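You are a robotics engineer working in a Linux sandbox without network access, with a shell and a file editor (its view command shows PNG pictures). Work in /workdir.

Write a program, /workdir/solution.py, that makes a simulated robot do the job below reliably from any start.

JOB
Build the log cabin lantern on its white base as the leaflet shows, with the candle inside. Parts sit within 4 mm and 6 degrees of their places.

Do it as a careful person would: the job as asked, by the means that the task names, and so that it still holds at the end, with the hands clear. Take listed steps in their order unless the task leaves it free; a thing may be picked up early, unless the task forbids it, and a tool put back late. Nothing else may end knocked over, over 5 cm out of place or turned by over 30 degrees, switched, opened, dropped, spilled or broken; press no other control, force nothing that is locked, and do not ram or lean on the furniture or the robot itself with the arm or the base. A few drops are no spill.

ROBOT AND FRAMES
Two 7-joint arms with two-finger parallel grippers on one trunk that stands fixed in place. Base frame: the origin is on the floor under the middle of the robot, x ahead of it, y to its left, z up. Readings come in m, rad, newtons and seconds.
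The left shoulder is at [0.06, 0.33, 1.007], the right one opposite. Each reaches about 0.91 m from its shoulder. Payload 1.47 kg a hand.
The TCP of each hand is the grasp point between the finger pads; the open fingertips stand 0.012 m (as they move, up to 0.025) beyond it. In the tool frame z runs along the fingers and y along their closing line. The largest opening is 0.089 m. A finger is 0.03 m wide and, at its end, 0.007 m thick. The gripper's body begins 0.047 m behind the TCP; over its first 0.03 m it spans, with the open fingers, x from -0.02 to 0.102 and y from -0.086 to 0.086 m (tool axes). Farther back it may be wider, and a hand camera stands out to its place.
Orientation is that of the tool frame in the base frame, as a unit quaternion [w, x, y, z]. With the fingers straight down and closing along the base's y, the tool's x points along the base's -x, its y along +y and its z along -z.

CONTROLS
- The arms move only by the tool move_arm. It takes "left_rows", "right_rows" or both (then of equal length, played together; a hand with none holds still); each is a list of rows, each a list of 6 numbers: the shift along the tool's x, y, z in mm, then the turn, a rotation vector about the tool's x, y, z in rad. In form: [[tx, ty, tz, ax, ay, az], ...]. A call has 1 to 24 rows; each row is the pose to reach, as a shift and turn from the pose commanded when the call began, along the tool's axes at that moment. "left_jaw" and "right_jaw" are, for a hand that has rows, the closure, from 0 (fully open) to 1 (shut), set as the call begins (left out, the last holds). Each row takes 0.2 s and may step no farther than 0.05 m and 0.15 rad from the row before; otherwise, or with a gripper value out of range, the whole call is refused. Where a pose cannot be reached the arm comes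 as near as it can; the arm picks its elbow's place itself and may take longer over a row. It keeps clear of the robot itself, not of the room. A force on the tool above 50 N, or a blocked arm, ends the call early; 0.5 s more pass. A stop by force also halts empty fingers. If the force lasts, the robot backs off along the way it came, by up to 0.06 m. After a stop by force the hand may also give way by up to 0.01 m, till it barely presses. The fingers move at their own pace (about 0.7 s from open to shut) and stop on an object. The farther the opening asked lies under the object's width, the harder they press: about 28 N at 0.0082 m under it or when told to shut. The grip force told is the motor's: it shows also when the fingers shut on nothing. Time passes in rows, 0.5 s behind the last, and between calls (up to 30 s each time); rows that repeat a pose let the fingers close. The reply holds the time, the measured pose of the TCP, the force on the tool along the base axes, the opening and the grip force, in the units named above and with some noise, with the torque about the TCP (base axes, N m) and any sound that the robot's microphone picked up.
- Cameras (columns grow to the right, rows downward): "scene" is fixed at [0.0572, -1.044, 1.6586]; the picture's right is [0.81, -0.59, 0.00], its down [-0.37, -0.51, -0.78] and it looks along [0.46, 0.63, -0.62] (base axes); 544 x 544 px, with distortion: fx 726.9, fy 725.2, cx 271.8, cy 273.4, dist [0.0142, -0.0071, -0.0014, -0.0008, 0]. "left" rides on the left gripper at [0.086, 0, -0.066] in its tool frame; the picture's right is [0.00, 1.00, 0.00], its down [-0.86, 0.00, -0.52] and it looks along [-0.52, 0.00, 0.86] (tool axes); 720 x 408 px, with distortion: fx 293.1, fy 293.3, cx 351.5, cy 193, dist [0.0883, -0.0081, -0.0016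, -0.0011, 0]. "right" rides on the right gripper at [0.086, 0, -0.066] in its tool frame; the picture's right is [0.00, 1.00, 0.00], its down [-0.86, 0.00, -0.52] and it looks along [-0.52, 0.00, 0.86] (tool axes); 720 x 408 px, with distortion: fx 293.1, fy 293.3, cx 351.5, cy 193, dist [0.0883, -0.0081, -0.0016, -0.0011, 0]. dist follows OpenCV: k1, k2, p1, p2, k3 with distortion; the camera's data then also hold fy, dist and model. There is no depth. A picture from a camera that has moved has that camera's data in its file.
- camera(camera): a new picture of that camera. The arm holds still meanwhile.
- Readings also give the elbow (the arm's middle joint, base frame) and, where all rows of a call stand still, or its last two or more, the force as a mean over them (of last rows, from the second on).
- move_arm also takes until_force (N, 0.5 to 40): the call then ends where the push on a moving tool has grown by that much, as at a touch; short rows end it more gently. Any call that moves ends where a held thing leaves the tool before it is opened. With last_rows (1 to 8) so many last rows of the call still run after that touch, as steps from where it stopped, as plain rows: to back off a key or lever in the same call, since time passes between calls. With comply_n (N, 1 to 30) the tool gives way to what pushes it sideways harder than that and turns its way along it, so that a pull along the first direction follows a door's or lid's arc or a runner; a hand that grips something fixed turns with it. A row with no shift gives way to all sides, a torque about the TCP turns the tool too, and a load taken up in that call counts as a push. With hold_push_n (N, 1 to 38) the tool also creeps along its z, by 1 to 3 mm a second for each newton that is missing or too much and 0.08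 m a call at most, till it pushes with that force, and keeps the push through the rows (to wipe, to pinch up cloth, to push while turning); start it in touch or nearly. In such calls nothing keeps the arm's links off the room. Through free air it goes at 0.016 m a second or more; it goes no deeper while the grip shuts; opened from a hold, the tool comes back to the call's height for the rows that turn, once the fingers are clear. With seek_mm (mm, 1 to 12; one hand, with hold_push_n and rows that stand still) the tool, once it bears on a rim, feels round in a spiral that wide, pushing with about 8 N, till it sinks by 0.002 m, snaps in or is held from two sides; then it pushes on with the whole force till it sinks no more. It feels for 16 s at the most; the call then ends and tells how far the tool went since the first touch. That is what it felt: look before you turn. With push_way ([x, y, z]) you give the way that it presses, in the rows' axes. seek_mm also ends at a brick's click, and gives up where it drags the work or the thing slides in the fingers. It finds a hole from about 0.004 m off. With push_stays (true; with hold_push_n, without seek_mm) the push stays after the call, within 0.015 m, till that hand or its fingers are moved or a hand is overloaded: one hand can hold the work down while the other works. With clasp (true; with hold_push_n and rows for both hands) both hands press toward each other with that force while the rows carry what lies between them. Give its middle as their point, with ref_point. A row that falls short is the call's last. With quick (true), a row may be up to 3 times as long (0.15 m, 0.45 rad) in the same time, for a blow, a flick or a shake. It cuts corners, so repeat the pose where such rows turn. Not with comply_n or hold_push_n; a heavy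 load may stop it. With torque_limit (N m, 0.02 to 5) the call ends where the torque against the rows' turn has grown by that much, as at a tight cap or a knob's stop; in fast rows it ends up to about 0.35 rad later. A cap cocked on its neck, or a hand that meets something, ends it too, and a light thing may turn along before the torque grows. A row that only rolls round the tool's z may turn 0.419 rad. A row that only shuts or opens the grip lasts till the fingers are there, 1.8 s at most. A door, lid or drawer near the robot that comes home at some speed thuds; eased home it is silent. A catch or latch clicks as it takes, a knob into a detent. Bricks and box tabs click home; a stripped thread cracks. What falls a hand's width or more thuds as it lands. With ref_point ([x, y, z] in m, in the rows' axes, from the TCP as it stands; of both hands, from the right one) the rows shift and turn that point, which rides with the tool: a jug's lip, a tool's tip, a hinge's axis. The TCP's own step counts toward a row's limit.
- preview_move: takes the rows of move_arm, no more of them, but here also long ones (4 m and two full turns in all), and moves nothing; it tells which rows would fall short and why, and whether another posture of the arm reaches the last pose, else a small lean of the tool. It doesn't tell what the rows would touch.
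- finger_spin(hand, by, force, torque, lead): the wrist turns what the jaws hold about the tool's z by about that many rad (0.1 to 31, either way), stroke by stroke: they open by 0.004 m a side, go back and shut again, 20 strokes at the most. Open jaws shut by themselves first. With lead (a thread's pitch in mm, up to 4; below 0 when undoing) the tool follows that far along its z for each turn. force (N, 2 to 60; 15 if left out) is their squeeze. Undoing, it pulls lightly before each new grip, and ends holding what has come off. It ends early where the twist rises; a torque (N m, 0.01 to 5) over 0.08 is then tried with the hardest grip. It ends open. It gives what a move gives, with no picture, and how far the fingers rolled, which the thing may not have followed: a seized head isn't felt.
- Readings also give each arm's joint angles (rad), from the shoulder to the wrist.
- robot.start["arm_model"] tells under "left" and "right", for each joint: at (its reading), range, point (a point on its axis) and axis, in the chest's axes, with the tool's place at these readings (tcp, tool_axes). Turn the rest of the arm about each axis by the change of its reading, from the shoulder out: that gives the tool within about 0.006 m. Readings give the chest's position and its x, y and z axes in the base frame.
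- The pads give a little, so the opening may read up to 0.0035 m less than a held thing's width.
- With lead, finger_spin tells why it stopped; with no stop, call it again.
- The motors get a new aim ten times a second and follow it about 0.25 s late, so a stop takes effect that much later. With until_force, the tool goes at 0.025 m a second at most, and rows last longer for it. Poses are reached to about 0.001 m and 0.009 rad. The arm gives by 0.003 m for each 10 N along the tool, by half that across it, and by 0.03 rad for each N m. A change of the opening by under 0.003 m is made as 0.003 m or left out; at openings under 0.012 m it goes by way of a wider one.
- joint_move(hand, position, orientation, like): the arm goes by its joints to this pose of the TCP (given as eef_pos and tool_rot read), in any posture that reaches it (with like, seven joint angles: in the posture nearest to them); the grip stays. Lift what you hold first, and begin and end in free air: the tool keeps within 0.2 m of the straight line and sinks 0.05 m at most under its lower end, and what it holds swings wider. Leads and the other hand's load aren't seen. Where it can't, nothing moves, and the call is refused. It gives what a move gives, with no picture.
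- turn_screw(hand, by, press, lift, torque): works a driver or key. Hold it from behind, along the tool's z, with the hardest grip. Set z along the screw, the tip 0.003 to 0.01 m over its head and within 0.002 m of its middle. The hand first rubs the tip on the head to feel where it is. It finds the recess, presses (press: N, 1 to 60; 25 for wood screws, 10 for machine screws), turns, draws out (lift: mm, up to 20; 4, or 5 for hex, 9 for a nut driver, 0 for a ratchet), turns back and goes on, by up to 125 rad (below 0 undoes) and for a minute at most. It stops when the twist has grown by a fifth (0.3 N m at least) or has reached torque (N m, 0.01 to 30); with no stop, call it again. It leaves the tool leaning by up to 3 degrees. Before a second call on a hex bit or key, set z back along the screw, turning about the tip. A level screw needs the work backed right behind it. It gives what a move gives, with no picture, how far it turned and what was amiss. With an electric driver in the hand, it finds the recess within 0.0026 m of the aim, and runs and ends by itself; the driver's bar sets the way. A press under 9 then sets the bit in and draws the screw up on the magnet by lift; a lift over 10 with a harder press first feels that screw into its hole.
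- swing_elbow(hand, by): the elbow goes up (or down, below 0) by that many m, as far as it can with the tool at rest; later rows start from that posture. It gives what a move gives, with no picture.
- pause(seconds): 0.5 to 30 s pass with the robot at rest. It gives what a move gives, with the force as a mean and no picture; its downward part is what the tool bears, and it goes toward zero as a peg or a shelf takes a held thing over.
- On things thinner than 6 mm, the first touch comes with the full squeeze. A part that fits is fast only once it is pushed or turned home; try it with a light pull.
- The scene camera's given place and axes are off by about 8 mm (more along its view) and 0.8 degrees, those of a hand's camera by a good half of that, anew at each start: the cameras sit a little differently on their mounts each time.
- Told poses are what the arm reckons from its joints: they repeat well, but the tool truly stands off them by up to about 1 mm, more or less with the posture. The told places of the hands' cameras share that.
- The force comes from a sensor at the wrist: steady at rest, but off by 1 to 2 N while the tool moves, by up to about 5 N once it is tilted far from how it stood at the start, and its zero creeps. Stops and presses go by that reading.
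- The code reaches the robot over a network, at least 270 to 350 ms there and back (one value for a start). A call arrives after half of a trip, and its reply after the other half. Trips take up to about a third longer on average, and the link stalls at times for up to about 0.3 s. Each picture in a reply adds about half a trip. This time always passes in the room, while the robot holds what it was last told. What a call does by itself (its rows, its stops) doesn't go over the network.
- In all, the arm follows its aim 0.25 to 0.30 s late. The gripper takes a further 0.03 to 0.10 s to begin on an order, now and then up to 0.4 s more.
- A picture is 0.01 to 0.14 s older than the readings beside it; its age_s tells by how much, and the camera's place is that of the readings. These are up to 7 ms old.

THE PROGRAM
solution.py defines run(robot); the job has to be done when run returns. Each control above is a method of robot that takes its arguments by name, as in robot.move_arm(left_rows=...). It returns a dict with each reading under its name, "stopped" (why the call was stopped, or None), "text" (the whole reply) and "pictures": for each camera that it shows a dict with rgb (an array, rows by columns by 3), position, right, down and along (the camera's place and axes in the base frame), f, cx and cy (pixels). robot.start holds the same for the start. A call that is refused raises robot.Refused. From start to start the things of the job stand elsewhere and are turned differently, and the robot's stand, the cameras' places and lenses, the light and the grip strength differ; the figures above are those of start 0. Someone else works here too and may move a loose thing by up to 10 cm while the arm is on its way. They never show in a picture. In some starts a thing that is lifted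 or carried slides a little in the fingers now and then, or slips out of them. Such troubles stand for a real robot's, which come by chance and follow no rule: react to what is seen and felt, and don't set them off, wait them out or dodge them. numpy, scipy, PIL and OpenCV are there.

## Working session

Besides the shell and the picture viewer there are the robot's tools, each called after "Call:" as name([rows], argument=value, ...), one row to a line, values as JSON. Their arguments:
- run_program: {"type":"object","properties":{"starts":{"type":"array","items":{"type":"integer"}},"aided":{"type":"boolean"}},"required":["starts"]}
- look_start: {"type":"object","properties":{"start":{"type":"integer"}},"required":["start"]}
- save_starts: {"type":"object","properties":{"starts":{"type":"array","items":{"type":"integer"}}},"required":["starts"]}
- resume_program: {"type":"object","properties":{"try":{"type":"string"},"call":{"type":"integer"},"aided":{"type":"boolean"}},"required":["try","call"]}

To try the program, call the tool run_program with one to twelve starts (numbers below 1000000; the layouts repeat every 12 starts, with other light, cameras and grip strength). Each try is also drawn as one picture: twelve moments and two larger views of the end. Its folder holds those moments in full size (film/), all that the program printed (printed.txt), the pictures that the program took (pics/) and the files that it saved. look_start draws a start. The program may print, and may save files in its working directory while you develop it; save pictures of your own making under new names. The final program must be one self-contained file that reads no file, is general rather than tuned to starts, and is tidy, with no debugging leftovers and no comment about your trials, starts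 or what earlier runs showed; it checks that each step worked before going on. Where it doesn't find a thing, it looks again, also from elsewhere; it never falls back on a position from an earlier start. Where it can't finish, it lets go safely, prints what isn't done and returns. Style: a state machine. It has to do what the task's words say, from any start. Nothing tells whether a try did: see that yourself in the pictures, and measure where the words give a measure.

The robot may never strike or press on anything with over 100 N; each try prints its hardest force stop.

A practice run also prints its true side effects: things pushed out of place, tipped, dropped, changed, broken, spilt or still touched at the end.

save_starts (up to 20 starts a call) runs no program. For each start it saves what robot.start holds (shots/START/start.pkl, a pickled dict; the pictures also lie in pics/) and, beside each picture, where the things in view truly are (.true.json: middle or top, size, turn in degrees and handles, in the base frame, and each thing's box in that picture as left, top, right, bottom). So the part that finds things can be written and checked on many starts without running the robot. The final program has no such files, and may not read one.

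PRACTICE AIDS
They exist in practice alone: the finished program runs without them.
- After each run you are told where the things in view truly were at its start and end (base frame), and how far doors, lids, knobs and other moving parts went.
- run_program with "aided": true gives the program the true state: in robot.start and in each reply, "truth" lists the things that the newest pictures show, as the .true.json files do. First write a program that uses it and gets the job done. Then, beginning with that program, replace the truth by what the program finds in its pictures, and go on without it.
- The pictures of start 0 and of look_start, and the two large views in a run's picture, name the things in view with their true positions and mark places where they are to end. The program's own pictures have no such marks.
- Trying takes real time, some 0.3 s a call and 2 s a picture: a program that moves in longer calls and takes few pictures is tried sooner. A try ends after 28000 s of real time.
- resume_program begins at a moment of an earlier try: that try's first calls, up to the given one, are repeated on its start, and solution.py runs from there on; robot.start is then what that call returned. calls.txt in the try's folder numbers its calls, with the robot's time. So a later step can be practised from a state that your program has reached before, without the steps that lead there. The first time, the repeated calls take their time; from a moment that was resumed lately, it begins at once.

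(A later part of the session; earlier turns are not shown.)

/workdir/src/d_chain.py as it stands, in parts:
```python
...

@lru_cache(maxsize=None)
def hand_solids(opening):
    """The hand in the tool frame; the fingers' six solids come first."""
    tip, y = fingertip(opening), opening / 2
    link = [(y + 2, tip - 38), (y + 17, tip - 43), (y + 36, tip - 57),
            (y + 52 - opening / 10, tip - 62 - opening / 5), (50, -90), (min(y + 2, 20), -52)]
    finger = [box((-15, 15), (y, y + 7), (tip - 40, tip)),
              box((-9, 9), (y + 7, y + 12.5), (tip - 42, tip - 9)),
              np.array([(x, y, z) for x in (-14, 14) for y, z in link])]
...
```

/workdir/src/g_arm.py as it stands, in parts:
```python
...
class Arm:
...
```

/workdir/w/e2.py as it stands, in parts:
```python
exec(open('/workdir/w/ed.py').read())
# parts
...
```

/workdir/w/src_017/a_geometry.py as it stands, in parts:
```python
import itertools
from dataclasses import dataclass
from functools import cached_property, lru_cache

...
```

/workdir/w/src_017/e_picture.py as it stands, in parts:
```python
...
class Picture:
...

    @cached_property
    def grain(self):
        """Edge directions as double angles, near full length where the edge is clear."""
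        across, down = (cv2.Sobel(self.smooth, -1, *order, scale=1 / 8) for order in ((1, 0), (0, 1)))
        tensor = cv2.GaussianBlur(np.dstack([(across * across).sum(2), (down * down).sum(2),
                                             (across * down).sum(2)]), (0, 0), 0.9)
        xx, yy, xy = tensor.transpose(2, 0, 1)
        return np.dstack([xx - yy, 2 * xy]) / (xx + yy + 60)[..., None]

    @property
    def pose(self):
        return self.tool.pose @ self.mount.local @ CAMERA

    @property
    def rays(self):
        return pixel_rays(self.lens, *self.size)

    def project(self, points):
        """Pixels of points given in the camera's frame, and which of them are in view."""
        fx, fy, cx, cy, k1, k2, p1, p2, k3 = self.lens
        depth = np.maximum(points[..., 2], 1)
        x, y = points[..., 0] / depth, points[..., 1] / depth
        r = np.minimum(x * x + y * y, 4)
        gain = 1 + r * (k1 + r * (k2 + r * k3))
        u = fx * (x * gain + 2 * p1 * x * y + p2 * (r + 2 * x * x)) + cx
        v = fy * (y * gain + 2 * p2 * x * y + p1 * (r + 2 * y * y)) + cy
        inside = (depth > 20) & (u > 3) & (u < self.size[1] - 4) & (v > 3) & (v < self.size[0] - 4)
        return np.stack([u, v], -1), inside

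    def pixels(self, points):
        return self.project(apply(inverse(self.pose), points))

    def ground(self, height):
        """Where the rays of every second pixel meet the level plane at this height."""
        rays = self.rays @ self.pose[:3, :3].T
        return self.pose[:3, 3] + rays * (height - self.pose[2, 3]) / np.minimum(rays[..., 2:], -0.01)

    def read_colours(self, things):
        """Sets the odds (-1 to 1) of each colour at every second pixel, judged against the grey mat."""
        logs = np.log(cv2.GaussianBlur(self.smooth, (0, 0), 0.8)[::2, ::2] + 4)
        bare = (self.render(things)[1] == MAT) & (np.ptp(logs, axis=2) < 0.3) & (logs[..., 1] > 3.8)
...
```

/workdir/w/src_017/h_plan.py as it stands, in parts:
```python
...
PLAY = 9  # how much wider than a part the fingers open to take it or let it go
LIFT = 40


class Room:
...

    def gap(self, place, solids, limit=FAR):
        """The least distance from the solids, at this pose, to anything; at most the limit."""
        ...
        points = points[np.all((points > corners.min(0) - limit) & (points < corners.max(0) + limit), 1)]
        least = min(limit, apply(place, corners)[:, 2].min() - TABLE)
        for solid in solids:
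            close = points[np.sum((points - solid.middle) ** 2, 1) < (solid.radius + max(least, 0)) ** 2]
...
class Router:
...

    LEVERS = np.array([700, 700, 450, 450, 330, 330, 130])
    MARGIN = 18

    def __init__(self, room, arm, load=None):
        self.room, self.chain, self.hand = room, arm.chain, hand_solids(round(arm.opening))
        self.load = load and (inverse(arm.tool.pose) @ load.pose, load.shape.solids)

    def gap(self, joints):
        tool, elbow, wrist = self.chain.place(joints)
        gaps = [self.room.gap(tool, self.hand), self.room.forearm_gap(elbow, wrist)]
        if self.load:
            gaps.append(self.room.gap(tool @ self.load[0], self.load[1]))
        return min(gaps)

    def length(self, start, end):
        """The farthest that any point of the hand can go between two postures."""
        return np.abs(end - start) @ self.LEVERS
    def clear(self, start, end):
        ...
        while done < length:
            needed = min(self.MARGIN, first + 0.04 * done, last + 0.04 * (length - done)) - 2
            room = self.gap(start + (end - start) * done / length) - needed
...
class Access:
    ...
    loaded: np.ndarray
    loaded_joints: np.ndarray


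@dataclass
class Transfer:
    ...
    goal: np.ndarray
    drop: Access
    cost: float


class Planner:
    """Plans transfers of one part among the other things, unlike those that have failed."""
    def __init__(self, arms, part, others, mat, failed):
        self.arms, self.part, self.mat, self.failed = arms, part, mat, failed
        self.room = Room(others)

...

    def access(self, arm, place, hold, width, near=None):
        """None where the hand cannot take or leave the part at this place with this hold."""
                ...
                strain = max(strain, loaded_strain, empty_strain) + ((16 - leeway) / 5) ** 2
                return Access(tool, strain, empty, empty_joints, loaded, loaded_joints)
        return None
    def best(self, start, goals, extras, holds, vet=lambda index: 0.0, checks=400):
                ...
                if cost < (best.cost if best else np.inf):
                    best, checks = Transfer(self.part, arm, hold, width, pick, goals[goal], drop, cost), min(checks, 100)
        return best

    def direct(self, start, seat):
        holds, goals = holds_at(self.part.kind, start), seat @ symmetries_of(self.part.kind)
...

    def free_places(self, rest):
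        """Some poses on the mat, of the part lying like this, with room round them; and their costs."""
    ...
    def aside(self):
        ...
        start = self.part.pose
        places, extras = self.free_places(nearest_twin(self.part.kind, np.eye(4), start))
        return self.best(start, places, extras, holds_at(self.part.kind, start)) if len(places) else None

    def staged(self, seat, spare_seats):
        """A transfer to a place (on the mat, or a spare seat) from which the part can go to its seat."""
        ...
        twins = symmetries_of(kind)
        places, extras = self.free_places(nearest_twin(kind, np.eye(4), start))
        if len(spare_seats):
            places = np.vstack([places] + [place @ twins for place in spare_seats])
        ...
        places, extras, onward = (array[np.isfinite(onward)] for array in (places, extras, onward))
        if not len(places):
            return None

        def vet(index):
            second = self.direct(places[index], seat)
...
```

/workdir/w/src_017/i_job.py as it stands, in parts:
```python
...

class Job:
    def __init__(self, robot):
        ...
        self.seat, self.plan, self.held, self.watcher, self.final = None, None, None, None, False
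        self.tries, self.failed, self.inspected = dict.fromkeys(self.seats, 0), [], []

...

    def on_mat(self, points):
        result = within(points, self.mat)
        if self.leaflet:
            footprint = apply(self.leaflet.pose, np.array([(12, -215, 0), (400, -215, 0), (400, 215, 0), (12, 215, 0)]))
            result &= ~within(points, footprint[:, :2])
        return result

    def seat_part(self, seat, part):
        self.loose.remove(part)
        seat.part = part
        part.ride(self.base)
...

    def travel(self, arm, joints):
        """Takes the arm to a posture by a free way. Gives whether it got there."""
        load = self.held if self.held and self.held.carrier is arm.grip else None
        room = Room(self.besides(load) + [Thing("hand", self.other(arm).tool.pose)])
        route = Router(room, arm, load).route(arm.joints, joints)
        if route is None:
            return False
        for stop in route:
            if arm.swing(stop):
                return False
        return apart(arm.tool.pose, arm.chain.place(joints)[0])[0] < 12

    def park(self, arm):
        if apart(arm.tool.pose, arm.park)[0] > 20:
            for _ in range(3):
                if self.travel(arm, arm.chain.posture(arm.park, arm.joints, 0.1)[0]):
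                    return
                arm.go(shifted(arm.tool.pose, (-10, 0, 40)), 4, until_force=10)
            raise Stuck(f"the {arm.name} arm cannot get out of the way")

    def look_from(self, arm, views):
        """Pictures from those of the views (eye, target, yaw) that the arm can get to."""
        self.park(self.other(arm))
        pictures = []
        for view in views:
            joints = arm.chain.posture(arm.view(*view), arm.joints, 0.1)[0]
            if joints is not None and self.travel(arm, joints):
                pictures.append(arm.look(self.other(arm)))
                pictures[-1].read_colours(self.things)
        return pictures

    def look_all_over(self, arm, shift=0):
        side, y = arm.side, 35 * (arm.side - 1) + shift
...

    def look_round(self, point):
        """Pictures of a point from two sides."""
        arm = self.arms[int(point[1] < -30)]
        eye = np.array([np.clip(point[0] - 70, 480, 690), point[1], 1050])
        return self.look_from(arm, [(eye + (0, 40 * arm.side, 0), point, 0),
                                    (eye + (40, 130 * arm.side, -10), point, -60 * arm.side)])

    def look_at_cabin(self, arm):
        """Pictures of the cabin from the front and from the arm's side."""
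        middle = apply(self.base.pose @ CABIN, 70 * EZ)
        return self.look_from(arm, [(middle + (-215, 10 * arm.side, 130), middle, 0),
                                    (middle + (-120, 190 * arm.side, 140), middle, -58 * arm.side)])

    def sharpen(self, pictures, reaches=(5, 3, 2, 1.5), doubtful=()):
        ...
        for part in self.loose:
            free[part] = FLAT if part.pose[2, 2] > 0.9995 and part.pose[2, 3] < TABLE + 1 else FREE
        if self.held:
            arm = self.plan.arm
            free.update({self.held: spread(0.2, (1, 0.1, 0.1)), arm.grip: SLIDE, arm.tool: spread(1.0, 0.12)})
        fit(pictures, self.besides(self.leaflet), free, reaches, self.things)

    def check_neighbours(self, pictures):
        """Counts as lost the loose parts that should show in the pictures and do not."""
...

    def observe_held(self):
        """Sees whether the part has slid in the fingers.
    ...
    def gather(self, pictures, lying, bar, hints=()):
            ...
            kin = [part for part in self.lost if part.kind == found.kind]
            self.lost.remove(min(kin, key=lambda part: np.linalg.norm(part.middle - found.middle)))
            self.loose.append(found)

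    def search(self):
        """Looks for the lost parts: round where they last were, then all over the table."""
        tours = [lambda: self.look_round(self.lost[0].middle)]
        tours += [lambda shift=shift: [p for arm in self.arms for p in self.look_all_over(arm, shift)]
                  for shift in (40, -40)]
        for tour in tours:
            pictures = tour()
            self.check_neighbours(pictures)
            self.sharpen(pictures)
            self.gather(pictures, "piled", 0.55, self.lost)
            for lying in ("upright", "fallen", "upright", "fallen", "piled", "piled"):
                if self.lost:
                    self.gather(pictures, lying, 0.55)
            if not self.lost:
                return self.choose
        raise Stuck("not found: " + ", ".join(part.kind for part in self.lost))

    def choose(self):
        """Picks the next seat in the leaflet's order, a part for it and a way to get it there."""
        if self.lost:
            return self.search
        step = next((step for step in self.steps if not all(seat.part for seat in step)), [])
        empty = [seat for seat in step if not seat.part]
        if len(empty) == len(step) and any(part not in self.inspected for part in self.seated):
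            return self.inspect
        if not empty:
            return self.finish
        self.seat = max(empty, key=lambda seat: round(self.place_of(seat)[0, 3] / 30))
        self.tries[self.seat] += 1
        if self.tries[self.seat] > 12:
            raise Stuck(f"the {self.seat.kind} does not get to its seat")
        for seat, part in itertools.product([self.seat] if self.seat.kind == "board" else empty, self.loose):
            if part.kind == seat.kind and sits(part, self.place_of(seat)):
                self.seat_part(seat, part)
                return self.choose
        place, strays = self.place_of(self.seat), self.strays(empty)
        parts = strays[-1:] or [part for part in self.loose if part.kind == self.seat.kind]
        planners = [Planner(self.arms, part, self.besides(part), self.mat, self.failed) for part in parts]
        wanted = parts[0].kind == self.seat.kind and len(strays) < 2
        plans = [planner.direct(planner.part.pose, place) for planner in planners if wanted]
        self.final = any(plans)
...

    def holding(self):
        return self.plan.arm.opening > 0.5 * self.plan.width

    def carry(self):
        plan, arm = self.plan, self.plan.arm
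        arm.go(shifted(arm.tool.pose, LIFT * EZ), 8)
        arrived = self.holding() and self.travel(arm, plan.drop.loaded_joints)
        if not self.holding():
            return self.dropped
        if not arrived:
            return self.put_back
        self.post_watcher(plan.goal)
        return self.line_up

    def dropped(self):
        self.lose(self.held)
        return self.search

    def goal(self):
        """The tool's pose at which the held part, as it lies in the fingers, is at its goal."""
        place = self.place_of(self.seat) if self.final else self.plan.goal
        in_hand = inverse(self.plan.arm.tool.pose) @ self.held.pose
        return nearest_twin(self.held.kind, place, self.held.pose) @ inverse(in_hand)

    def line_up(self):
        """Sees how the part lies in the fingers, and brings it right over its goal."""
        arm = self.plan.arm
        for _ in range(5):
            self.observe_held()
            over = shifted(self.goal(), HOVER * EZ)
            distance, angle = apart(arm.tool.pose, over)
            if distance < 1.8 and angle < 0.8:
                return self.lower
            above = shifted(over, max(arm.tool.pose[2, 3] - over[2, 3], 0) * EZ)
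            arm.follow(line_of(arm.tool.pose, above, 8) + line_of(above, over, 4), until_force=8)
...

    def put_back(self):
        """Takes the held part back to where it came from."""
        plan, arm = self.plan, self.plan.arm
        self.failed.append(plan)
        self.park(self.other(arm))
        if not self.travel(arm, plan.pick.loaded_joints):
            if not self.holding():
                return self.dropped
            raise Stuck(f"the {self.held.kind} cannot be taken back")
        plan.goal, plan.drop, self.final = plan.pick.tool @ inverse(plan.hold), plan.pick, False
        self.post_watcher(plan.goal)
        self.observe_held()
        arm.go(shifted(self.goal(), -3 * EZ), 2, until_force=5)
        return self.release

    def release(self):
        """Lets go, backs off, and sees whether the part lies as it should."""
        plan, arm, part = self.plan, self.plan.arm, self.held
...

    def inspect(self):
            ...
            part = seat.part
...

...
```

```bash
cd /workdir && cat > w/e3.py <<'EOF'
exec(open('/workdir/w/ed.py').read())
f='h_plan.py'
rep(f,'''LIFT = 40
''','''LIFT = 40
SAG = {"gable": 30, "tree": 18, "ridge": 10}  # how far a part can slide down and still be held
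''')
cut(f,'    LEVERS =','    def length(','''    LEVERS = np.array([700, 700, 450, 450, 330, 330, 130])

    def __init__(self, room, arm, load=None, margin=18):
        self.room, self.chain, self.margin = room, arm.chain, margin
        self.hand, self.load = hand_solids(round(arm.opening)), load
        self.in_hand = load and inverse(arm.tool.pose) @ load.pose

    def gap(self, joints):
        tool, elbow, wrist = self.chain.place(joints)
        gaps = [self.room.gap(tool, self.hand), self.room.forearm_gap(elbow, wrist)]
        if self.load:
            gaps += [self.room.gap(shifted(tool @ self.in_hand, -sag * EZ), self.load.shape.solids)
                     for sag in {0, SAG.get(self.load.kind, 0)}]
        return min(gaps)

''')
rep(f,'self.MARGIN','self.margin',2)
cut(f,'    def access(','    def direct(','''    def access(self, arm, place, hold, width, near=None, aloft=False):
        """None where the hand cannot take or leave the part at this place with this hold."""
        tool, hand = place @ hold, hand_solids(round(min(width + PLAY, WIDEST)))
        room = Room([Thing(self.part.kind, place)])
        if self.room.gap(tool, hand[:4], 9) < (8 if aloft else 0.2) or room.gap(tool, hand[4:], 6) < 3:
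            return None
        leeway = self.room.gap(tool, hand[4:], 16)
        if leeway < (12 if aloft else 4):
            return None
        joints, strain = arm.chain.posture(tool, near, 0.15)
        if joints is None or self.room.forearm_gap(*arm.chain.place(joints)[1:]) < 10:
            return None
        lift = 0 if aloft else LIFT + SAG.get(self.part.kind, 0)
        loaded = shifted(tool, lift * EZ)
        loaded_joints, loaded_strain = arm.chain.posture(loaded, joints, 10)
        if loaded_joints is None or np.abs(loaded_joints - joints).max() > 0.6:
            return None
        if min(self.room.gap(shifted(tool, share * lift * EZ), hand, 3) for share in (0.25, 0.6, 1)) < 1:
            return None
        upward, wanted = unit(EZ - tool[2, 1] * tool[:3, 1]), 25 if aloft else 12
        for way in (-tool[:3, 2],) if aloft else (upward, unit(upward - tool[:3, 2]), -tool[:3, 2]):
            for distance in range(10, 120, 10):
                empty = shifted(tool, distance * way)
                gap = min(r.gap(empty, hand, wanted + 2) for r in (room, self.room))
                if gap < 1.5 or gap > wanted:
                    break
            empty_joints, empty_strain = arm.chain.posture(empty, joints, 10) if gap > wanted else (None, 0)
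            if empty_joints is not None and np.abs(empty_joints - joints).max() < 0.6:
                strain = max(strain, loaded_strain, empty_strain) + ((16 - leeway) / 5) ** 2
                return Access(tool, strain, empty, empty_joints, loaded, loaded_joints)
        return None

    def best(self, start, goals, extras, holds, vet=lambda transfer, index: 0.0, aloft=(False, False)):
        """The cheapest transfer from the start to one of the goals, each of which has an extra cost.

        `vet` gives the further cost of a transfer that has been found to the goal of that index.
        `aloft` tells whether the start and the goals are places in the air.
        """
        options = []
        for number, arm in enumerate(self.arms):
            at_start = self.rough_costs(arm, start[None], holds)[0] + holds.costs
            for failure in (plan for plan in self.failed if plan.arm is arm):
                tools = start @ holds.tools
                near = np.linalg.norm(tools[:, :3, 3] - failure.pick.tool[:3, 3], axis=1) < 50
                at_start += 3 * (near & (np.sum(tools[:, :3, :3] * failure.pick.tool[:3, :3], (1, 2)) > 2.8))
            usable = np.argsort(at_start)[:np.isfinite(at_start).sum()]
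            turns = np.arccos(np.clip((np.sum(goals[:, :3, :3] * start[:3, :3], (1, 2)) - 1) / 2, -1, 1))
            costs = self.rough_costs(arm, goals, holds.only(usable)) + at_start[usable]
            costs += (extras + 0.1 * turns ** 2)[:, None]
            goal, hold = np.nonzero(np.isfinite(costs))
            options.append(np.c_[costs[goal, hold], np.full(len(goal), number), goal, usable[hold]])
        options = np.vstack(options)
        picks, misses, best, checks = {}, Counter(), None, 800
        for cost, *indices in options[np.argsort(options[:, 0])]:
            number, goal, index = map(int, indices)
            arm, hold, width = self.arms[number], holds.tools[index], holds.widths[index]
            if checks < 0 or (best and cost > best.cost - 0.3):
                break
            if (number, index) not in picks:
                picks[number, index], checks = self.access(arm, start, hold, width, None, aloft[0]), checks - 0.3
            pick = picks[number, index]
            if pick is None or misses[number, index] > 40:
                continue
            drop, checks = self.access(arm, goals[goal], hold, width, pick.loaded_joints, aloft[1]), checks - 1
            misses[number, index] += 1
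            if drop:
                cost += 0.5 * (pick.strain + drop.strain)
                cost += 0.1 * np.abs(pick.loaded_joints - drop.loaded_joints).max() ** 2
                transfer = Transfer(self.part, arm, hold, width, pick, goals[goal], drop, cost, aloft[1])
                if best is None or cost < best.cost:
                    transfer.cost += vet(transfer, goal)
                if transfer.cost < (best.cost if best else np.inf):
                    best, checks = transfer, min(checks, 100)
        return best

''')
rep(f,'''    drop: Access
    cost: float
''','''    drop: Access
    cost: float
    aloft: bool
''')
rep(f,'''        self.arms, self.part, self.mat, self.failed = arms, part, mat, failed
''','''        self.arms, self.part, self.others, self.mat, self.failed = arms, part, others, mat, failed
''')
cut(f,'    def free_places(','    def staged(','''    @cached_property
    def free_places(self):
        """Some poses on the mat, of the part upright, with room round them; and their costs."""
        room = 2 * ndimage.distance_transform_edt(height_map(self.others) <= TABLE)
        spots, places, costs = box(range(520, 800, 20), range(-600, 601, 20), [TABLE]), [], []
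        for yaw in range(0, 360, 30):
            points = spots[:, None] + apply(turn(EZ, yaw), self.part.shape.skin[:60])
            gaps = room[cells_of(points)].min(1)
            cost = np.linalg.norm(spots - self.part.middle, axis=1) / 300 + np.maximum(60 - gaps, 0) / 25
            cost[(gaps < 22) | ~within(points, self.mat, 25).all(1)] = np.inf
            for _ in range(6):
                if np.isfinite(cost.min()):
                    places.append(pose(spots[cost.argmin()]) @ turn(EZ, yaw))
                    costs.append(cost.min())
                    cost[np.linalg.norm(spots - spots[cost.argmin()], axis=1) < 70] = np.inf
        return np.array(places).reshape(-1, 4, 4), np.array(costs)

    def aside(self):
        """A transfer that sets the part upright on a free place of the mat."""
        return self.best(self.part.pose, *self.free_places, holds_at(self.part.kind, self.part.pose))

    def taken_over(self, taker, place, hand):
        """A transfer out of another hand, which holds the part at this place, to the mat."""
        planner = Planner([taker], self.part, self.others + [hand], self.mat, self.failed)
        return planner.best(place, *self.free_places, holds_of(self.part.kind), aloft=(True, False))

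    def handed(self):
        """A transfer to a place in the air, from which the other hand can set the part upright on the mat."""
        start, shape, plans = self.part.pose, self.part.shape, []
        for giver, taker in itertools.permutations(self.arms):
            def vet(first, _):
                hand = Thing("hand", first.drop.tool, hand_shape(round(first.width)))
                second = self.taken_over(taker, first.goal, hand)
                return second.cost if second else np.inf

            places = np.array([pose(spot) @ turn(EX, tilt * giver.side) @ turn(EZ, yaw) @ pose(-shape.middle)
                               for spot in box((570, 630), (-200, 0, 200), (870, 920, 980))
                               for tilt in (0, 35, 70) for yaw in range(0, 360, 30)])
            places = places[[self.room.gap(place, shape.solids, 50) > 45 for place in places]]
            extras = (places[:, 2, :3] @ shape.middle + places[:, 2, 3] - 870) / 80
            planner = Planner([giver], self.part, self.others, self.mat, self.failed)
            plans.append(planner.best(start, places, extras, holds_at(self.part.kind, start), vet, (False, True)))
        return cheapest(plans)

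''')
rep(f,'''        places, extras = self.free_places(nearest_twin(kind, np.eye(4), start))
''','''        places, extras = self.free_places
''')
cut(f,'        if not len(places):\n            return None\n\n        def vet',None,'''
        @lru_cache(maxsize=None)
        def further(index):
            second = self.direct(places[index], seat)
            return second.cost - onward[index] if second else np.inf

        return self.best(start, places, 3 + extras + onward, holds_at(kind, start), lambda _, index: further(index))
''')
rep(f,'''class Planner:''','''def cheapest(plans):
    return min(filter(None, plans), key=lambda plan: plan.cost, default=None)


class Planner:''')
rep('a_geometry.py','import itertools\n','import itertools\nfrom collections import Counter\n')

f='i_job.py'
rep(f,'''        self.tries, self.failed, self.inspected = dict.fromkeys(self.seats, 0), [], []''','''        self.tries, self.failed, self.inspected = Counter(), [], []''')
cut(f,'    def on_mat(','    def seat_part(','''    def on_mat(self, points):
        result = within(points, self.mat)
        if self.leaflet:
            result &= ~within(points, footprint(self.leaflet, (12, 400), (-215, 215)))
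        return result

    def bears(self, seat):
        return any(other.part and seat in other.on for other in self.seats)

''')
rep(f,'''class Job:''','''def footprint(thing, x, y):
    return apply(thing.pose, box(x, y, [0]))[[0, 2, 3, 1], :2]


class Job:''')
cut(f,'    def travel(','    def look_all_over(','''    def travel(self, arm, joints):
        """Takes the arm to a posture by a free way. Gives whether it got there."""
        load = self.held if self.held and self.held.carrier is arm.grip else None
        room = Room(self.besides(load) + [self.other(arm).body()])
        routes = (Router(room, arm, load, margin).route(arm.joints, joints) for margin in (18, 10))
        route = next(filter(None, routes), None)
        if route is None or any(arm.swing(stop) for stop in route):
            return False
        return apart(arm.tool.pose, arm.chain.place(joints)[0])[0] < 12

    def park(self, arm):
        if apart(arm.tool.pose, arm.park)[0] > 20:
            for _ in range(3):
                if self.travel(arm, arm.chain.posture(arm.park, arm.joints, 0.1)[0]):
                    return
                arm.go(shifted(arm.tool.pose, (-10, 0, 40)), 4, until_force=10)
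            raise Stuck(f"the {arm.name} arm cannot get out of the way")

    def look_from(self, arm, views):
        """Pictures from those of the views (eye, target, yaw) that the arm can get to."""
        self.park(self.other(arm))
        pictures = []
        for view in views:
            joints = arm.chain.posture(arm.view(*view), arm.joints, 0.1)[0]
            if joints is not None and self.travel(arm, joints):
                if arm.opening < WIDEST - 10 and Room(self.things).gap(arm.tool.pose, hand_solids(WIDEST)) > 15:
                    arm.set_opening(WIDEST)
                pictures.append(arm.look(self.other(arm)))
                pictures[-1].read_colours(self.things)
        return pictures

''')
cut(f,'    def look_round(','    def look_at_cabin(','''    def look_round(self, point):
        """Pictures of a point from above and from the sides."""
        point, pictures = np.r_[point[:2], min(point[2], TABLE + 60)], []
        x, y = np.clip(point[0] - 70, 480, 690), point[1]
        for arm in sorted(self.arms, key=lambda arm: np.linalg.norm(arm.tool.pose[:3, 3] - point)):
            if y * arm.side > -220:
                pictures += self.look_from(arm, [((x, y + 40 * arm.side, 1070), point, 0),
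                                                 ((x + 40, y + 170 * arm.side, 1030), point, -65 * arm.side),
                                                 ((x - 130, y + 90 * arm.side, 1000), point, -22 * arm.side)])
        return pictures

''')
rep(f,'''            arm = self.plan.arm
            free.update({self.held''','''            arm = next(arm for arm in self.arms if arm.grip is self.held.carrier)
            free.update({self.held''')
cut(f,'    def check_neighbours(','    def observe_held(','''    def check_base(self, pictures):
        """Where the base has been shifted, follows it with all that is built on it."""
        base, built, was = self.base, [self.base, *self.seated], self.base.pose
        judge = Search(pictures, self.besides(base))
        support = judge.support(base)
        if support.edges > 0.45 or support.seen < 0.12:
            return
        places = np.array([was @ pose((x, y, 0)) @ turn(EZ, yaw) for x, y, yaw in
                           box(range(-100, 101, 20), range(-100, 101, 20), range(-24, 25, 8))])
        search = Search(pictures, [thing for thing in self.things if thing not in built])
        scores = 3 * search.colour_score(base.shape, places, 500)[0]
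        scores += sum(search.colour_score(part.shape, places @ part.local, 60)[0] for part in self.seated) / len(built)
        results = [(max(support.edges + 0.25, 0.6), was)]
        for place in [was, *places[np.argsort(-scores)[:6]]]:
            base.put(place)
            fit(pictures, built, {base: spread((12, 12, 0.1), (0.02, 0.02, 6))}, (20, 14, 9, 6, 4, 3, 2), search.known)
            results.append((judge.support(base).edges, base.pose))
        base.put(max(results, key=lambda result: result[0])[1])

    def check_neighbours(self, pictures):
        """Counts as lost the loose parts that should show in the pictures and do not."""
        things = self.things
        odds, areas = sum(picture.agreement(things) for picture in pictures)
        for thing, total, area in zip(things, odds, areas):
            if thing in self.loose and thing is not self.held and area > 120 and total < -0.1 * area:
                if Search(pictures, self.besides(thing)).support(thing).absent:
                    self.lose(thing)

    def check_cabin(self, pictures):
        """From the top down, takes back as loose or lost what does not sit right."""
        for seat in reversed(self.seats):
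            if seat.part and not self.bears(seat):
                part, known = seat.part, seat.part in self.inspected
                support = self.trace(pictures, part, spread(2, 2), gain=0.25 if known else 0.1)
                if support.absent and not (known and (support.colour > -0.1 or support.edges > 0.4)):
                    self.lose(part)
                elif not sits(part, self.place_of(seat), 1.15 if known else 1):
                    self.unseat(part)
        for part in self.seated:
            part.anchor()

    def take_in(self, pictures, reaches=(5, 3, 2, 1.5), doubtful=()):
        if not pictures:
            raise Stuck("the camera cannot be brought to where it has to look")
        self.sharpen(pictures, reaches, doubtful)
        was = self.base.pose
        self.check_base(pictures)
        if apart(was, self.base.pose)[0] > 0.5:
            self.sharpen(pictures, reaches, doubtful)

    def trace(self, pictures, part, sizes, pivot=None, gain=0.04):
        """Gives a part's support. Where that is poor, the part is first sought near by: some times
        these sizes of twist about the pivot away."""
        search = Search(pictures, self.besides(part))
        support, place = search.support(part), part.pose
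        for scale in (1, 2.5, 5):
            if support.edges > 0.6 or support.seen < 0.15:
                break
            trial = Thing(part.kind, place)
            search.align(trial, scale * sizes, pivot)
            fit(pictures, [trial], {trial: spread(0.5, 0.7)}, (3, 2, 1.5), search.known)
            if search.support(trial).worth > support.worth + gain + 0.02 * scale:
                part.put(trial.pose)
                part.nominal = None
                self.sharpen(pictures, (3, 2, 1.5))
                support = search.support(part)
        return support

    def observe(self, arm, part, sizes, pivot=None):
        """Takes a picture, fits everything to it, and gives the support of one part."""
        picture = arm.look(self.other(arm))
        picture.read_colours(self.things)
        self.take_in([picture])
        support = self.trace([picture], part, sizes, pivot, 0.02)
        self.check_neighbours([picture])
        return support

''')
rep(f,'''            self.lost.remove(min(kin, key=lambda part: np.linalg.norm(part.middle - found.middle)))
''','''            self.lost.remove(min(kin, key=lambda part: np.linalg.norm(part.middle - found.middle)))
            found.put(nearest_twin(found.kind, found.pose, np.eye(4)))
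''')
cut(f,'    def search(','    def holding(','''    def search(self):
        """Looks for the lost parts: round where they last were, then all over the table."""
        tours = [lambda: self.look_round(self.lost[0].middle)]
        tours += [lambda shift=shift: [p for arm in self.arms for p in self.look_all_over(arm, shift)]
                  for shift in (40, -40)]
        for tour in tours + tours[:1]:
            pictures = tour()
            if pictures:
                self.take_in(pictures)
                self.gather_all(pictures)
                self.check_neighbours(pictures)
                self.check_cabin(pictures)
                self.gather_all(pictures)
            if not self.lost:
                return self.choose
        raise Stuck("not found: " + ", ".join(part.kind for part in self.lost))

    def gather_all(self, pictures):
        for lying, hinted in (("piled", True), ("upright", False), ("fallen", False), ("piled", False), ("piled", True)):
            if self.lost:
                self.gather(pictures, lying, 0.55, self.lost if hinted else ())

    def choose(self):
        """Picks the next seat in the leaflet's order, a part for it and a way to get it there."""
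        if self.lost:
            return self.search
        step = next((step for step in self.steps if not all(seat.part for seat in step)), [])
        empty = [seat for seat in step if not seat.part]
        if len(empty) == len(step) and any(part not in self.inspected for part in self.seated):
            return self.inspect
        if not empty:
            return self.finish
        self.seat = max(empty, key=lambda seat: round(self.place_of(seat)[0, 3] / 30))
        self.tries[self.seat] += 1
        if self.tries[self.seat] > 16:
            raise Stuck(f"the {self.seat.kind} does not get to its seat")
        for seat, part in itertools.product([self.seat] if self.seat.kind == "board" else empty, self.loose):
            if part.kind == seat.kind and sits(part, self.place_of(seat)):
                self.seat_part(seat, part)
                return self.choose
        strays = self.strays()
        parts = strays[-1:] or [part for part in self.loose if part.kind == self.seat.kind]
        self.plan, self.final = None, False
        if parts[0].kind == self.seat.kind and len(strays) < 2:
            self.plan_seating(parts, empty)
        self.plan = self.plan or self.plan_clearing(parts, strays)
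        if self.plan is None:
            raise Stuck(f"no way was found to move a {parts[0].kind}")
        return self.approach

    def strays(self):
        """The loose parts that lie on the base, the cabin or one another, the highest last."""
        outline = footprint(self.base, (-145, 145), (-85, 85))
        found = [part for part in self.loose
                 if within(apply(part.pose, part.shape.cloud), outline, 5).any() or not at_rest(part, [])]
        return sorted(found, key=lambda part: part.middle[2])

    def planner(self, part):
        return Planner(self.arms, part, self.besides(part), self.mat, self.failed)

    def plan_seating(self, parts, empty):
        """Plans to take one of the parts to the seat: at once, or else by way of another place."""
        place, planners = self.place_of(self.seat), [self.planner(part) for part in parts]
        spare = [self.place_of(seat) for seat in empty if seat is not self.seat and seat.kind == "board"]
        direct = cheapest(planner.direct(planner.part.pose, place) for planner in planners)
        self.final = direct is not None
        self.plan = direct or cheapest(planner.staged(place, spare) for planner in planners)

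    def plan_clearing(self, parts, strays):
        """A transfer that sets one of the parts upright on the mat, or else takes away what is in their way."""
        movable = self.loose + [seat.part for seat in self.seats if strays and seat.part and not self.bears(seat)]
        gaps = {other: min(Room([other]).gap(part.pose, part.shape.solids, 80, False) for part in parts)
                for other in movable if other not in parts}
        for part in [part for part in parts if part in strays or part.pose[2, 2] < 0.99
                     ] + sorted((other for other in gaps if gaps[other] < 50), key=gaps.get):
            plan = self.planner(part).aside() or self.planner(part).handed()
            if plan:
                self.unseat(part)
                return plan
        return None

    def reach(self, plan):
        """Brings the hand near the part, opened a little wider than that. Gives whether it got there."""
        arm, opening = plan.arm, min(plan.width + PLAY, WIDEST)
        if arm.opening > opening + 3:
            arm.set_opening(opening)
        if not self.travel(arm, plan.pick.empty_joints):
            self.failed.append(plan)
            return False
        if arm.opening < opening - 3:
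            arm.set_opening(opening)
        return True

    def close_on(self, plan):
        """Takes the part. Gives whether, by the opening, that is between the fingers; if not, backs off."""
        arm, part, tool = plan.arm, plan.part, plan.part.pose @ plan.hold
        above = tool @ inverse(plan.pick.tool) @ plan.pick.empty
        arm.follow([above] + line_of(above, tool, 3.5), plan.width + PLAY, until_force=8)
        if apart(arm.tool.pose, tool)[0] < 3:
            arm.set_opening(0)
            if abs(arm.opening + 0.4 - plan.width) < 2.5:
                miss = to_twist(inverse(arm.tool.pose) @ tool) * [1, 0, 1, 0, 1, 0]
                arm.grip.local = pose((0, 0, fingertip(plan.width) - 8))
                part.put(arm.tool.pose @ from_twist(miss) @ inverse(plan.hold))
                part.ride(arm.grip)
                self.held = part
                return True
            arm.set_opening(plan.width + PLAY)
        arm.go(above, 10)
        self.failed.append(plan)
        return False

    def approach(self):
        """Brings the hand near the part, and sees whether that still lies where it was."""
        plan, arm, part = self.plan, self.plan.arm, self.plan.part
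        self.park(self.other(arm))
        if not self.reach(plan):
            self.park(arm)
            return self.choose
        planned = plan.pick.tool @ inverse(plan.hold)
        self.post_watcher(planned)
        sizes = spread((3, 3, 0), (0, 0, 2)) if lies_flat(part) else spread(1.2, 1.5)
        if self.observe(self.watcher, part, sizes).absent and part in self.loose:
            self.lose(part)
        distance, angle = apart(planned, part.pose)
        return self.choose if self.lost or distance > 4 or angle > 5 else self.grasp

    def grasp(self):
        self.park(self.other(self.plan.arm))
        if self.close_on(self.plan):
            return self.carry
        self.lose(self.plan.part)
        return self.search

''')
cut(f,'    def carry(','    def dropped(','''    def carry(self):
        plan, arm = self.plan, self.plan.arm
        arm.go(shifted(arm.tool.pose, plan.pick.loaded[:3, 3] - plan.pick.tool[:3, 3]), 8)
        arrived = self.holding() and self.travel(arm, plan.drop.loaded_joints)
        if not self.holding():
            return self.dropped
        if not arrived:
            return self.put_back
        self.post_watcher(plan.goal)
        return self.hand_over if plan.aloft else self.line_up

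    def hand_over(self):
        """The other hand takes the part out of the first one, by a hold with which it can be set upright."""
        first, part, giver, taker = self.plan, self.held, self.plan.arm, self.other(self.plan.arm)
        self.observe_held()
        for _ in range(4):
            second = self.planner(part).taken_over(taker, part.pose, giver.body()) if self.holding() else None
            if second and self.reach(second):
                planned = part.pose
                seen = not self.observe(taker, part, spread(1.2, 1.5)).absent
                if seen and max(apart(planned, part.pose)) < 5 and self.close_on(second):
                    giver.set_opening(first.width + PLAY)
                    giver.go(giver.tool.pose @ inverse(first.drop.tool) @ first.drop.empty, 8)
                    self.plan = second
                    self.park(giver)
                    return self.carry
            giver.set_opening(0)
        return self.put_back if self.holding() else self.dropped

''')
rep(f,'''            self.observe_held()
            over = shifted(self.goal(), HOVER * EZ)
            distance, angle = apart(arm.tool.pose, over)
            if distance < 1.8 and angle < 0.8:
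                return self.lower
''','''            unseen = self.observe_held().absent
            over = shifted(self.goal(), HOVER * EZ)
            distance, angle = apart(arm.tool.pose, over)
            if unseen or np.linalg.norm((over - arm.tool.pose)[:2, 3]) > 35 or angle > 30:
                break
            if distance < 1.8 and angle < 0.8:
                return self.lower
''')
cut(f,'    def put_back(','    def release(','''    def put_back(self):
        """Sets the held part down: where it came from, or on the mat if it came from the other hand."""
        plan, arm = self.plan, self.plan.arm
        self.failed.append(plan)
        self.park(self.other(arm))
        if not plan.pick.aloft:
            plan.goal, plan.drop, self.final = plan.pick.tool @ inverse(plan.hold), plan.pick, False
        if not self.travel(arm, plan.drop.loaded_joints):
            if not self.holding():
                return self.dropped
            raise Stuck(f"the {self.held.kind} cannot be set down")
        self.post_watcher(plan.goal)
        self.observe_held()
        arm.go(shifted(self.goal(), -3 * EZ), 2, until_force=5)
        return self.release

''')
cut(f,'    def inspect(','    def finish(','''    def inspect(self):
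        """Looks at the cabin from two sides, and sees whether its parts sit right."""
        pictures = self.look_at_cabin(self.plan.arm) or self.look_round(self.base.middle)
        self.take_in(pictures, (7, 5, 4, 3, 2, 1.5), [part for part in self.seated if part not in self.inspected])
        self.check_cabin(pictures)
        self.inspected = self.seated
        return self.choose

''')
rep(f,'''            free[part] = FLAT if part.pose[2, 2] > 0.9995 and part.pose[2, 3] < TABLE + 1 else FREE''','''            free[part] = FLAT if lies_flat(part) else FREE''')
rep(f,'''def footprint(''','''def lies_flat(part):
    return part.pose[2, 2] > 0.9995 and part.pose[2, 3] < TABLE + 1


def footprint(''')
rep(f,'plan.aloft','plan.drop.aloft')
f='h_plan.py'
rep(f,'''    cost: float
    aloft: bool
''','''    cost: float
''')
rep(f,'''    loaded_joints: np.ndarray
''','''    loaded_joints: np.ndarray
    aloft: bool
''')
rep(f,'loaded, loaded_joints)','loaded, loaded_joints, aloft)')
rep(f,'drop, cost, aloft[1])','drop, cost)')
rep(f,'''    def gap(self, place, solids, limit=FAR):''','''    def gap(self, place, solids, limit=FAR, table=True):''')
rep(f,'''        least = min(limit, apply(place, corners)[:, 2].min() - TABLE)
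''','''        least = min(limit, apply(place, corners)[:, 2].min() - TABLE) if table else limit
''')
EOF
python3 w/e3.py && ./mk.sh && cat > w/t24.py <<'EOF'
# offline: drop parts on their way with physics, then plan the recovery
exec(open('/workdir/w/phys.py').read())
exec(open('/workdir/w/t14.py').read().split("if __name__")[0].replace("exec(open('/workdir/w/dev.py').read())",""))
import copy
def step(j):
    while True:
        st=j.choose()
        if st.__name__=='inspect': j.inspected=j.seated
        elif st.__name__!='choose': break
    if st.__name__=='finish': return None
    p=j.plan; a=p.arm; tag=[]
    def route(a,q0,q1,load,extra=[]):
        room=Room(j.besides(load)+extra)
        for m in (18,10):
            r=Router(room,a,load,m).route(q0,q1)
            if r: tag.extend(['m10']*(m==10)); return [q0]+r
        tag.append('NOROUTE'); return [q0,q1]
    a.opening=min(p.width+PLAY,WIDEST); route(a,a.chain.posture(a.park)[0],p.pick.empty_joints,None)
    a.opening=p.width; a.tool=Guess(p.pick.tool); way=route(a,p.pick.loaded_joints,p.drop.loaded_joints,p.part)
    return p,way,tag,route
def finish(j,p,route):
    p.part.put(p.goal)
    if p.drop.aloft:
        a=p.arm; a.tool=Guess(p.drop.tool); o=j.other(a); q=j.planner(p.part).taken_over(o,p.goal,a.body())
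        o.opening=q.width+PLAY; route(o,o.chain.posture(o.park)[0],q.pick.empty_joints,None,[a.body()]); p.part.put(q.goal)
    if j.final: j.seat_part(j.seat,p.part)
def save(j): return [(t,t.pose) for t in j.loose],[s.part for s in j.seats],list(j.inspected)
def back(j,s):
    j.loose=[t for t,_ in s[0]]; j.inspected=list(s[2]); j.tries.clear()
    for t,p in s[0]: t.ride(None); t.put(p)
    for seat,t in zip(j.seats,s[1]):
        seat.part=t
        if t: t.ride(j.base); t.local=seat.local
if __name__=='__main__':
  N=int(sys.argv[1]); CASES=[]
  for k in map(int,sys.argv[2:]):
    j=job_of(k); rng=np.random.default_rng(k+100*N)
    while True:
        r=step(j)
        if r is None: break
        p,way,tag,route=r; state=save(j); seat,final=j.seat,j.final; a=p.arm
        if tag or not final: print(k,p.part.kind,'stage'*(not final),*tag)
        T=j.besides(p.part); m=build(T+[p.part],T)
        tools=line_of(p.pick.tool,p.pick.loaded,8)+[a.chain.place(q)[0] for u,v in zip(way,way[1:]) for q in np.linspace(u,v,12)]+line_of(p.drop.loaded,p.drop.tool,8)
        for _ in range(N):
            i=rng.integers(1,len(tools)); v=(tools[i]-tools[i-1])[:3,3]/1000/0.2
            at=drop(m,tools[i]@inverse(p.hold)@from_twist(rng.normal(size=6)*spread(.3,3)),np.r_[v,rng.normal(size=3)*.5],2.5)
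            p.part.put(nearest_twin(p.part.kind,at,np.eye(4))); out=[]; t0=time.process_time(); n=len(j.seated); at=p.part.pose
            CASES.append((k,[(t.kind,t.pose) for t in T],p.part.kind,at))
            try:
                while len(j.seated)<=n or j.strays() or any(t.pose[2,2]<.99 for t in j.loose):
                    r=step(j)
                    if r is None: break
                    q=r[0]; finish(j,q,r[3]); out.append(('H' if q.drop.aloft else 'F' if j.final else 'S')+('' if q.part is p.part else '('+q.part.kind+')')+'%.0f'%q.cost+''.join(r[2]))
                    if len(out)>8: out.append('LOOP'); break
            except Stuck as e: out.append('STUCK')
            if len(out)>1 or 'STUCK' in out or 'ROUTE' in ''.join(out): print('   ',k,len(CASES)-1,p.part.kind,(apply(inverse(j.base.pose@CABIN),apply(at,p.part.shape.middle))).round(),at[2,:3].round(1),*out,'cpu %.0f'%(time.process_time()-t0),flush=True)
            back(j,state)
        j.seat,j.final=seat,final; finish(j,p,route)
  pickle.dump(CASES,open('w/cases_%s.pkl'%sys.argv[2],'wb')); print(len(CASES),'cases')
EOF
export OMP_NUM_THREADS=1; (timeout 560 python3 w/t24.py 2 12 > w/o1.txt 2>&1 & timeout 560 python3 w/t24.py 2 13 > w/o2.txt 2>&1; wait); cat w/o1.txt w/o2.txt
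```

```text
    12 18 pale log [-262. -133.   -5.] [-0.  -1.   0.3] F(pale log)1 F5 cpu 7
    12 25 gable [476.  71.  -5.] [-0.  1. -0.] S(board)0 H7 F1 cpu 20
12 ridge stage
    12 26 ridge [324. 202.   3.] [-0.  0.  1.] S7 F1 cpu 1
    12 27 ridge [323. 201.   3.] [0. 0. 1.] S7 F1 cpu 1
    12 28 ridge [210. 114.   0.] [-0.1  1.  -0.1] S(board)0 S(board)0 S(board)0 S(board)0 S(board)0 S(board)0 S(board)0 S(board)0 S(board)0 LOOP cpu 13
12 board stage
Traceback (most recent call last):
  File "/workdir/w/t24.py", line 54, in <module>
    q=r[0]; finish(j,q,r[3]); out.append(('H' if q.drop.aloft else 'F' if j.final else 'S')+('' if q.part is p.part else '('+q.part.kind+')')+'%.0f'%q.cost+''.join(r[2]))
            ~~~~~~^^^^^^^^^^
  File "/workdir/w/t24.py", line 25, in finish
    o.opening=q.width+PLAY; route(o,o.chain.posture(o.park)[0],q.pick.empty_joints,None,[a.body()]); p.part.put(q.goal)
              ^^^^^^^
AttributeError: 'NoneType' object has no attribute 'width'
    13 8 short log [189. -33.  -5.] [ 0.  -0.8  0.6] F(short log)0 F(pale log)1 F(pale log)0 F(short log)0 H4 cpu 22
    13 12 pale log [-239.    8.   -5.] [-0.  -0.9  0.4] F(pale log)0 F(short log)0 F(short log)0 F(pale log)1 F5 cpu 10
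    13 14 short log [445. -92.  -5.] [-0.  -0.6  0.8] F(short log)0 F2 cpu 1
    13 18 pale log [-123. -103.    2.] [-0.1  1.   0.1] H3 F(pale log)1 cpu 41
13 ridge stage
13 board stage
    13 31 board [  51. -164.   -5.] [0. 0. 1.] S19 F16 cpu 3
Traceback (most recent call last):
  File "/workdir/w/t24.py", line 39, in <module>
    r=step(j)
  File "/workdir/w/t24.py", line 7, in step
    st=j.choose()
  File "/workdir/src/i_job.py", line 371, in choose
    if parts[0].kind == self.seat.kind and len(strays) < 2:
       ~~~~~^^^
IndexError: list index out of range
```

```bash
cd /workdir && cat > w/t25.py <<'EOF'
exec(open('/workdir/w/t24.py').read().split("if __name__=='__main__':\n  N")[0])
j=job_of(12)
def trial(kind,rot,where=(620,330)):
    part=[t for t in j.loose if t.kind==kind][0]
    R=rests_of(kind); R=R[np.argmax([r[2,:3]@unit(np.array(rot,float)) for r in R])]
    part.put(P(*where,np.random.uniform(0,360))@R)
    pl=Planner(j.arms,part,[j.base,j.leaflet],j.mat,[])
    t0=time.process_time(); a=pl.aside(); t1=time.process_time(); h=None if a else pl.handed(); t2=time.process_time()
    print(kind,part.pose[2,:3].round(1),'aside',a and round(a.cost,1),'%.0fs'%(t1-t0),'handed',h and (round(h.cost,1),h.arm.name,h.width,h.drop.tool[:3,3].round(),h.drop.tool[:3,2].round(1)),'%.0fs'%(t2-t1),flush=True)
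np.random.seed(int(sys.argv[1]))
for k,r in [('ridge',(0,1,0)),('ridge',(0,.6,-1)),('gable',(0,1,0)),('board',(0,0,-1)),('board',(0,.3,-1)),('pale log',(0,1,0.1)),('short log',(0,1,0.1)),('tree',(1,0,-.2)),('chimney',(1,0,0)),('chimney',(0,0,-1)),('candle',(1,0,0)),('candle',(1,0,-1))]: trial(k,r,(np.random.uniform(560,760),np.random.choice([-1,1])*np.random.uniform(280,400)))
EOF
export OMP_NUM_THREADS=1; (timeout 560 python3 w/t25.py 1 > w/o1.txt 2>&1 & timeout 560 python3 w/t25.py 2 > w/o2.txt 2>&1; wait); cat w/o1.txt w/o2.txt
```

```text
ridge [0. 1. 0.] aside None 0s handed None 1s
ridge [-0.1  0.1 -1. ] aside None 0s handed (5.8, 'right', 18.0, array([588., 167., 940.]), array([0. , 0.9, 0.3])) 39s
gable [0. 1. 0.] aside None 0s handed (4.6, 'right', 66.3, array([622., 196., 873.]), array([ 0.9,  0.4, -0.3])) 9s
board [-0.  0. -1.] aside None 0s handed (6.1, 'right', 44.0, array([656., 158., 952.]), array([0. , 0.9, 0.3])) 5s
board [-0.  0. -1.] aside None 0s handed (6.3, 'right', 44.0, array([630., 156., 959.]), array([0. , 0.9, 0.3])) 7s
pale log [0.  1.  0.1] aside None 0s handed (2.5, 'left', 21.6, array([601.,  11., 910.]), array([ 0.2, -0.2, -1. ])) 59s
short log [0.  1.  0.1] aside None 0s handed (6.1, 'left', 21.6, array([ 555., -184.,  883.]), array([ 1. ,  0. , -0.1])) 24s
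tree [ 1.  -0.1 -0.2] aside 5.1 1s handed None 0s
chimney [1.  0.1 0.1] aside 3.9 0s handed None 0s
chimney [-0.  0. -1.] aside None 0s handed None 0s
candle [1.  0.1 0. ] aside None 0s handed None 31s
candle [ 0.7  0.1 -0.7] aside None 0s handed (4.2, 'right', 38, array([570., 174., 861.]), array([-0.1,  1. ,  0.1])) 13s
ridge [0. 1. 0.] aside None 0s handed None 1s
ridge [-0.1  0.1 -1. ] aside None 0s handed (4.1, 'left', 18.0, array([ 650., -162.,  943.]), array([-0.1, -1. ,  0.1])) 33s
gable [0. 1. 0.] aside None 0s handed (4.9, 'left', 66.3, array([ 625., -197.,  878.]), array([ 0.5, -0.3, -0.8])) 12s
board [-0.  0. -1.] aside None 0s handed (6.0, 'left', 80.4, array([ 578., -186.,  929.]), array([ 0. , -0.9,  0.3])) 8s
board [-0.  0. -1.] aside None 0s handed (5.0, 'left', 44.0, array([ 630., -156.,  959.]), array([ 0. , -0.9,  0.3])) 14s
pale log [0.  1.  0.1] aside None 0s handed (3.0, 'right', 21.6, array([561., 182., 919.]), array([ 0. ,  0.3, -0.9])) 78s
short log [0.  1.  0.1] aside None 0s handed (2.1, 'right', 21.6, array([582.,  -8., 898.]), array([-0. ,  0.3, -1. ])) 45s
tree [ 1.  -0.1 -0.2] aside 5.4 1s handed None 0s
chimney [1.  0.1 0.1] aside 3.9 0s handed None 0s
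chimney [-0.  0. -1.] aside None 0s handed None 0s
candle [1.  0.1 0. ] aside None 0s handed None 26s
candle [ 0.7  0.1 -0.7] aside None 0s handed (5.8, 'right', 38, array([570., 174., 861.]), array([0. , 1. , 0.1])) 6s
```

```bash
cd /workdir && cat > w/t26.py <<'EOF'
exec(open('/workdir/w/t25.py').read().split("np.random.seed")[0])
part=[t for t in j.loose if t.kind=='ridge'][0]; R=rests_of('ridge'); R=R[np.argmax([r[2,1] for r in R])]; part.put(P(620,330,20)@R)
pl=Planner(j.arms,part,[j.base,j.leaflet],j.mat,[]); H=holds_at('ridge',part.pose); a=j.arms[0]
c=pl.rough_costs(a,part.pose[None],H)[0]
for i in np.flatnonzero(np.isfinite(c))[:6]:
    tool=part.pose@H.tools[i]; hand=hand_solids(round(H.widths[i]+9)); room=Room([part])
    print(i,H.widths[i],c[i].round(1),tool[:3,2],room.gap(tool,hand[:4],9),room.gap(tool,hand[4:],6),pl.room.gap(tool,hand[:4],9),pl.access(a,part.pose,H.tools[i],H.widths[i]) is not None)
EOF
OMP_NUM_THREADS=1 python3 w/t26.py
```

```text
444 22.1 3.5 [-0.47 -0.17 -0.87] 1.299999999999926 6 2.466777551571681 False
445 22.1 0.9 [-0.24 -0.09 -0.97] 1.2999999999999545 6 2.520622709477948 False
446 22.1 0.0 [ 0. -0. -1.] 1.299999999999983 6 2.538988290103134 False
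447 22.1 0.0 [ 0.24  0.09 -0.97] 1.2999999999999972 6 2.520622709477948 False
448 22.1 0.0 [ 0.47  0.17 -0.87] 1.2999999999999687 6 2.466777551571681 False
449 22.1 0.0 [ 0.66  0.24 -0.71] 1.2999999999999687 6 2.381122274912059 False
```

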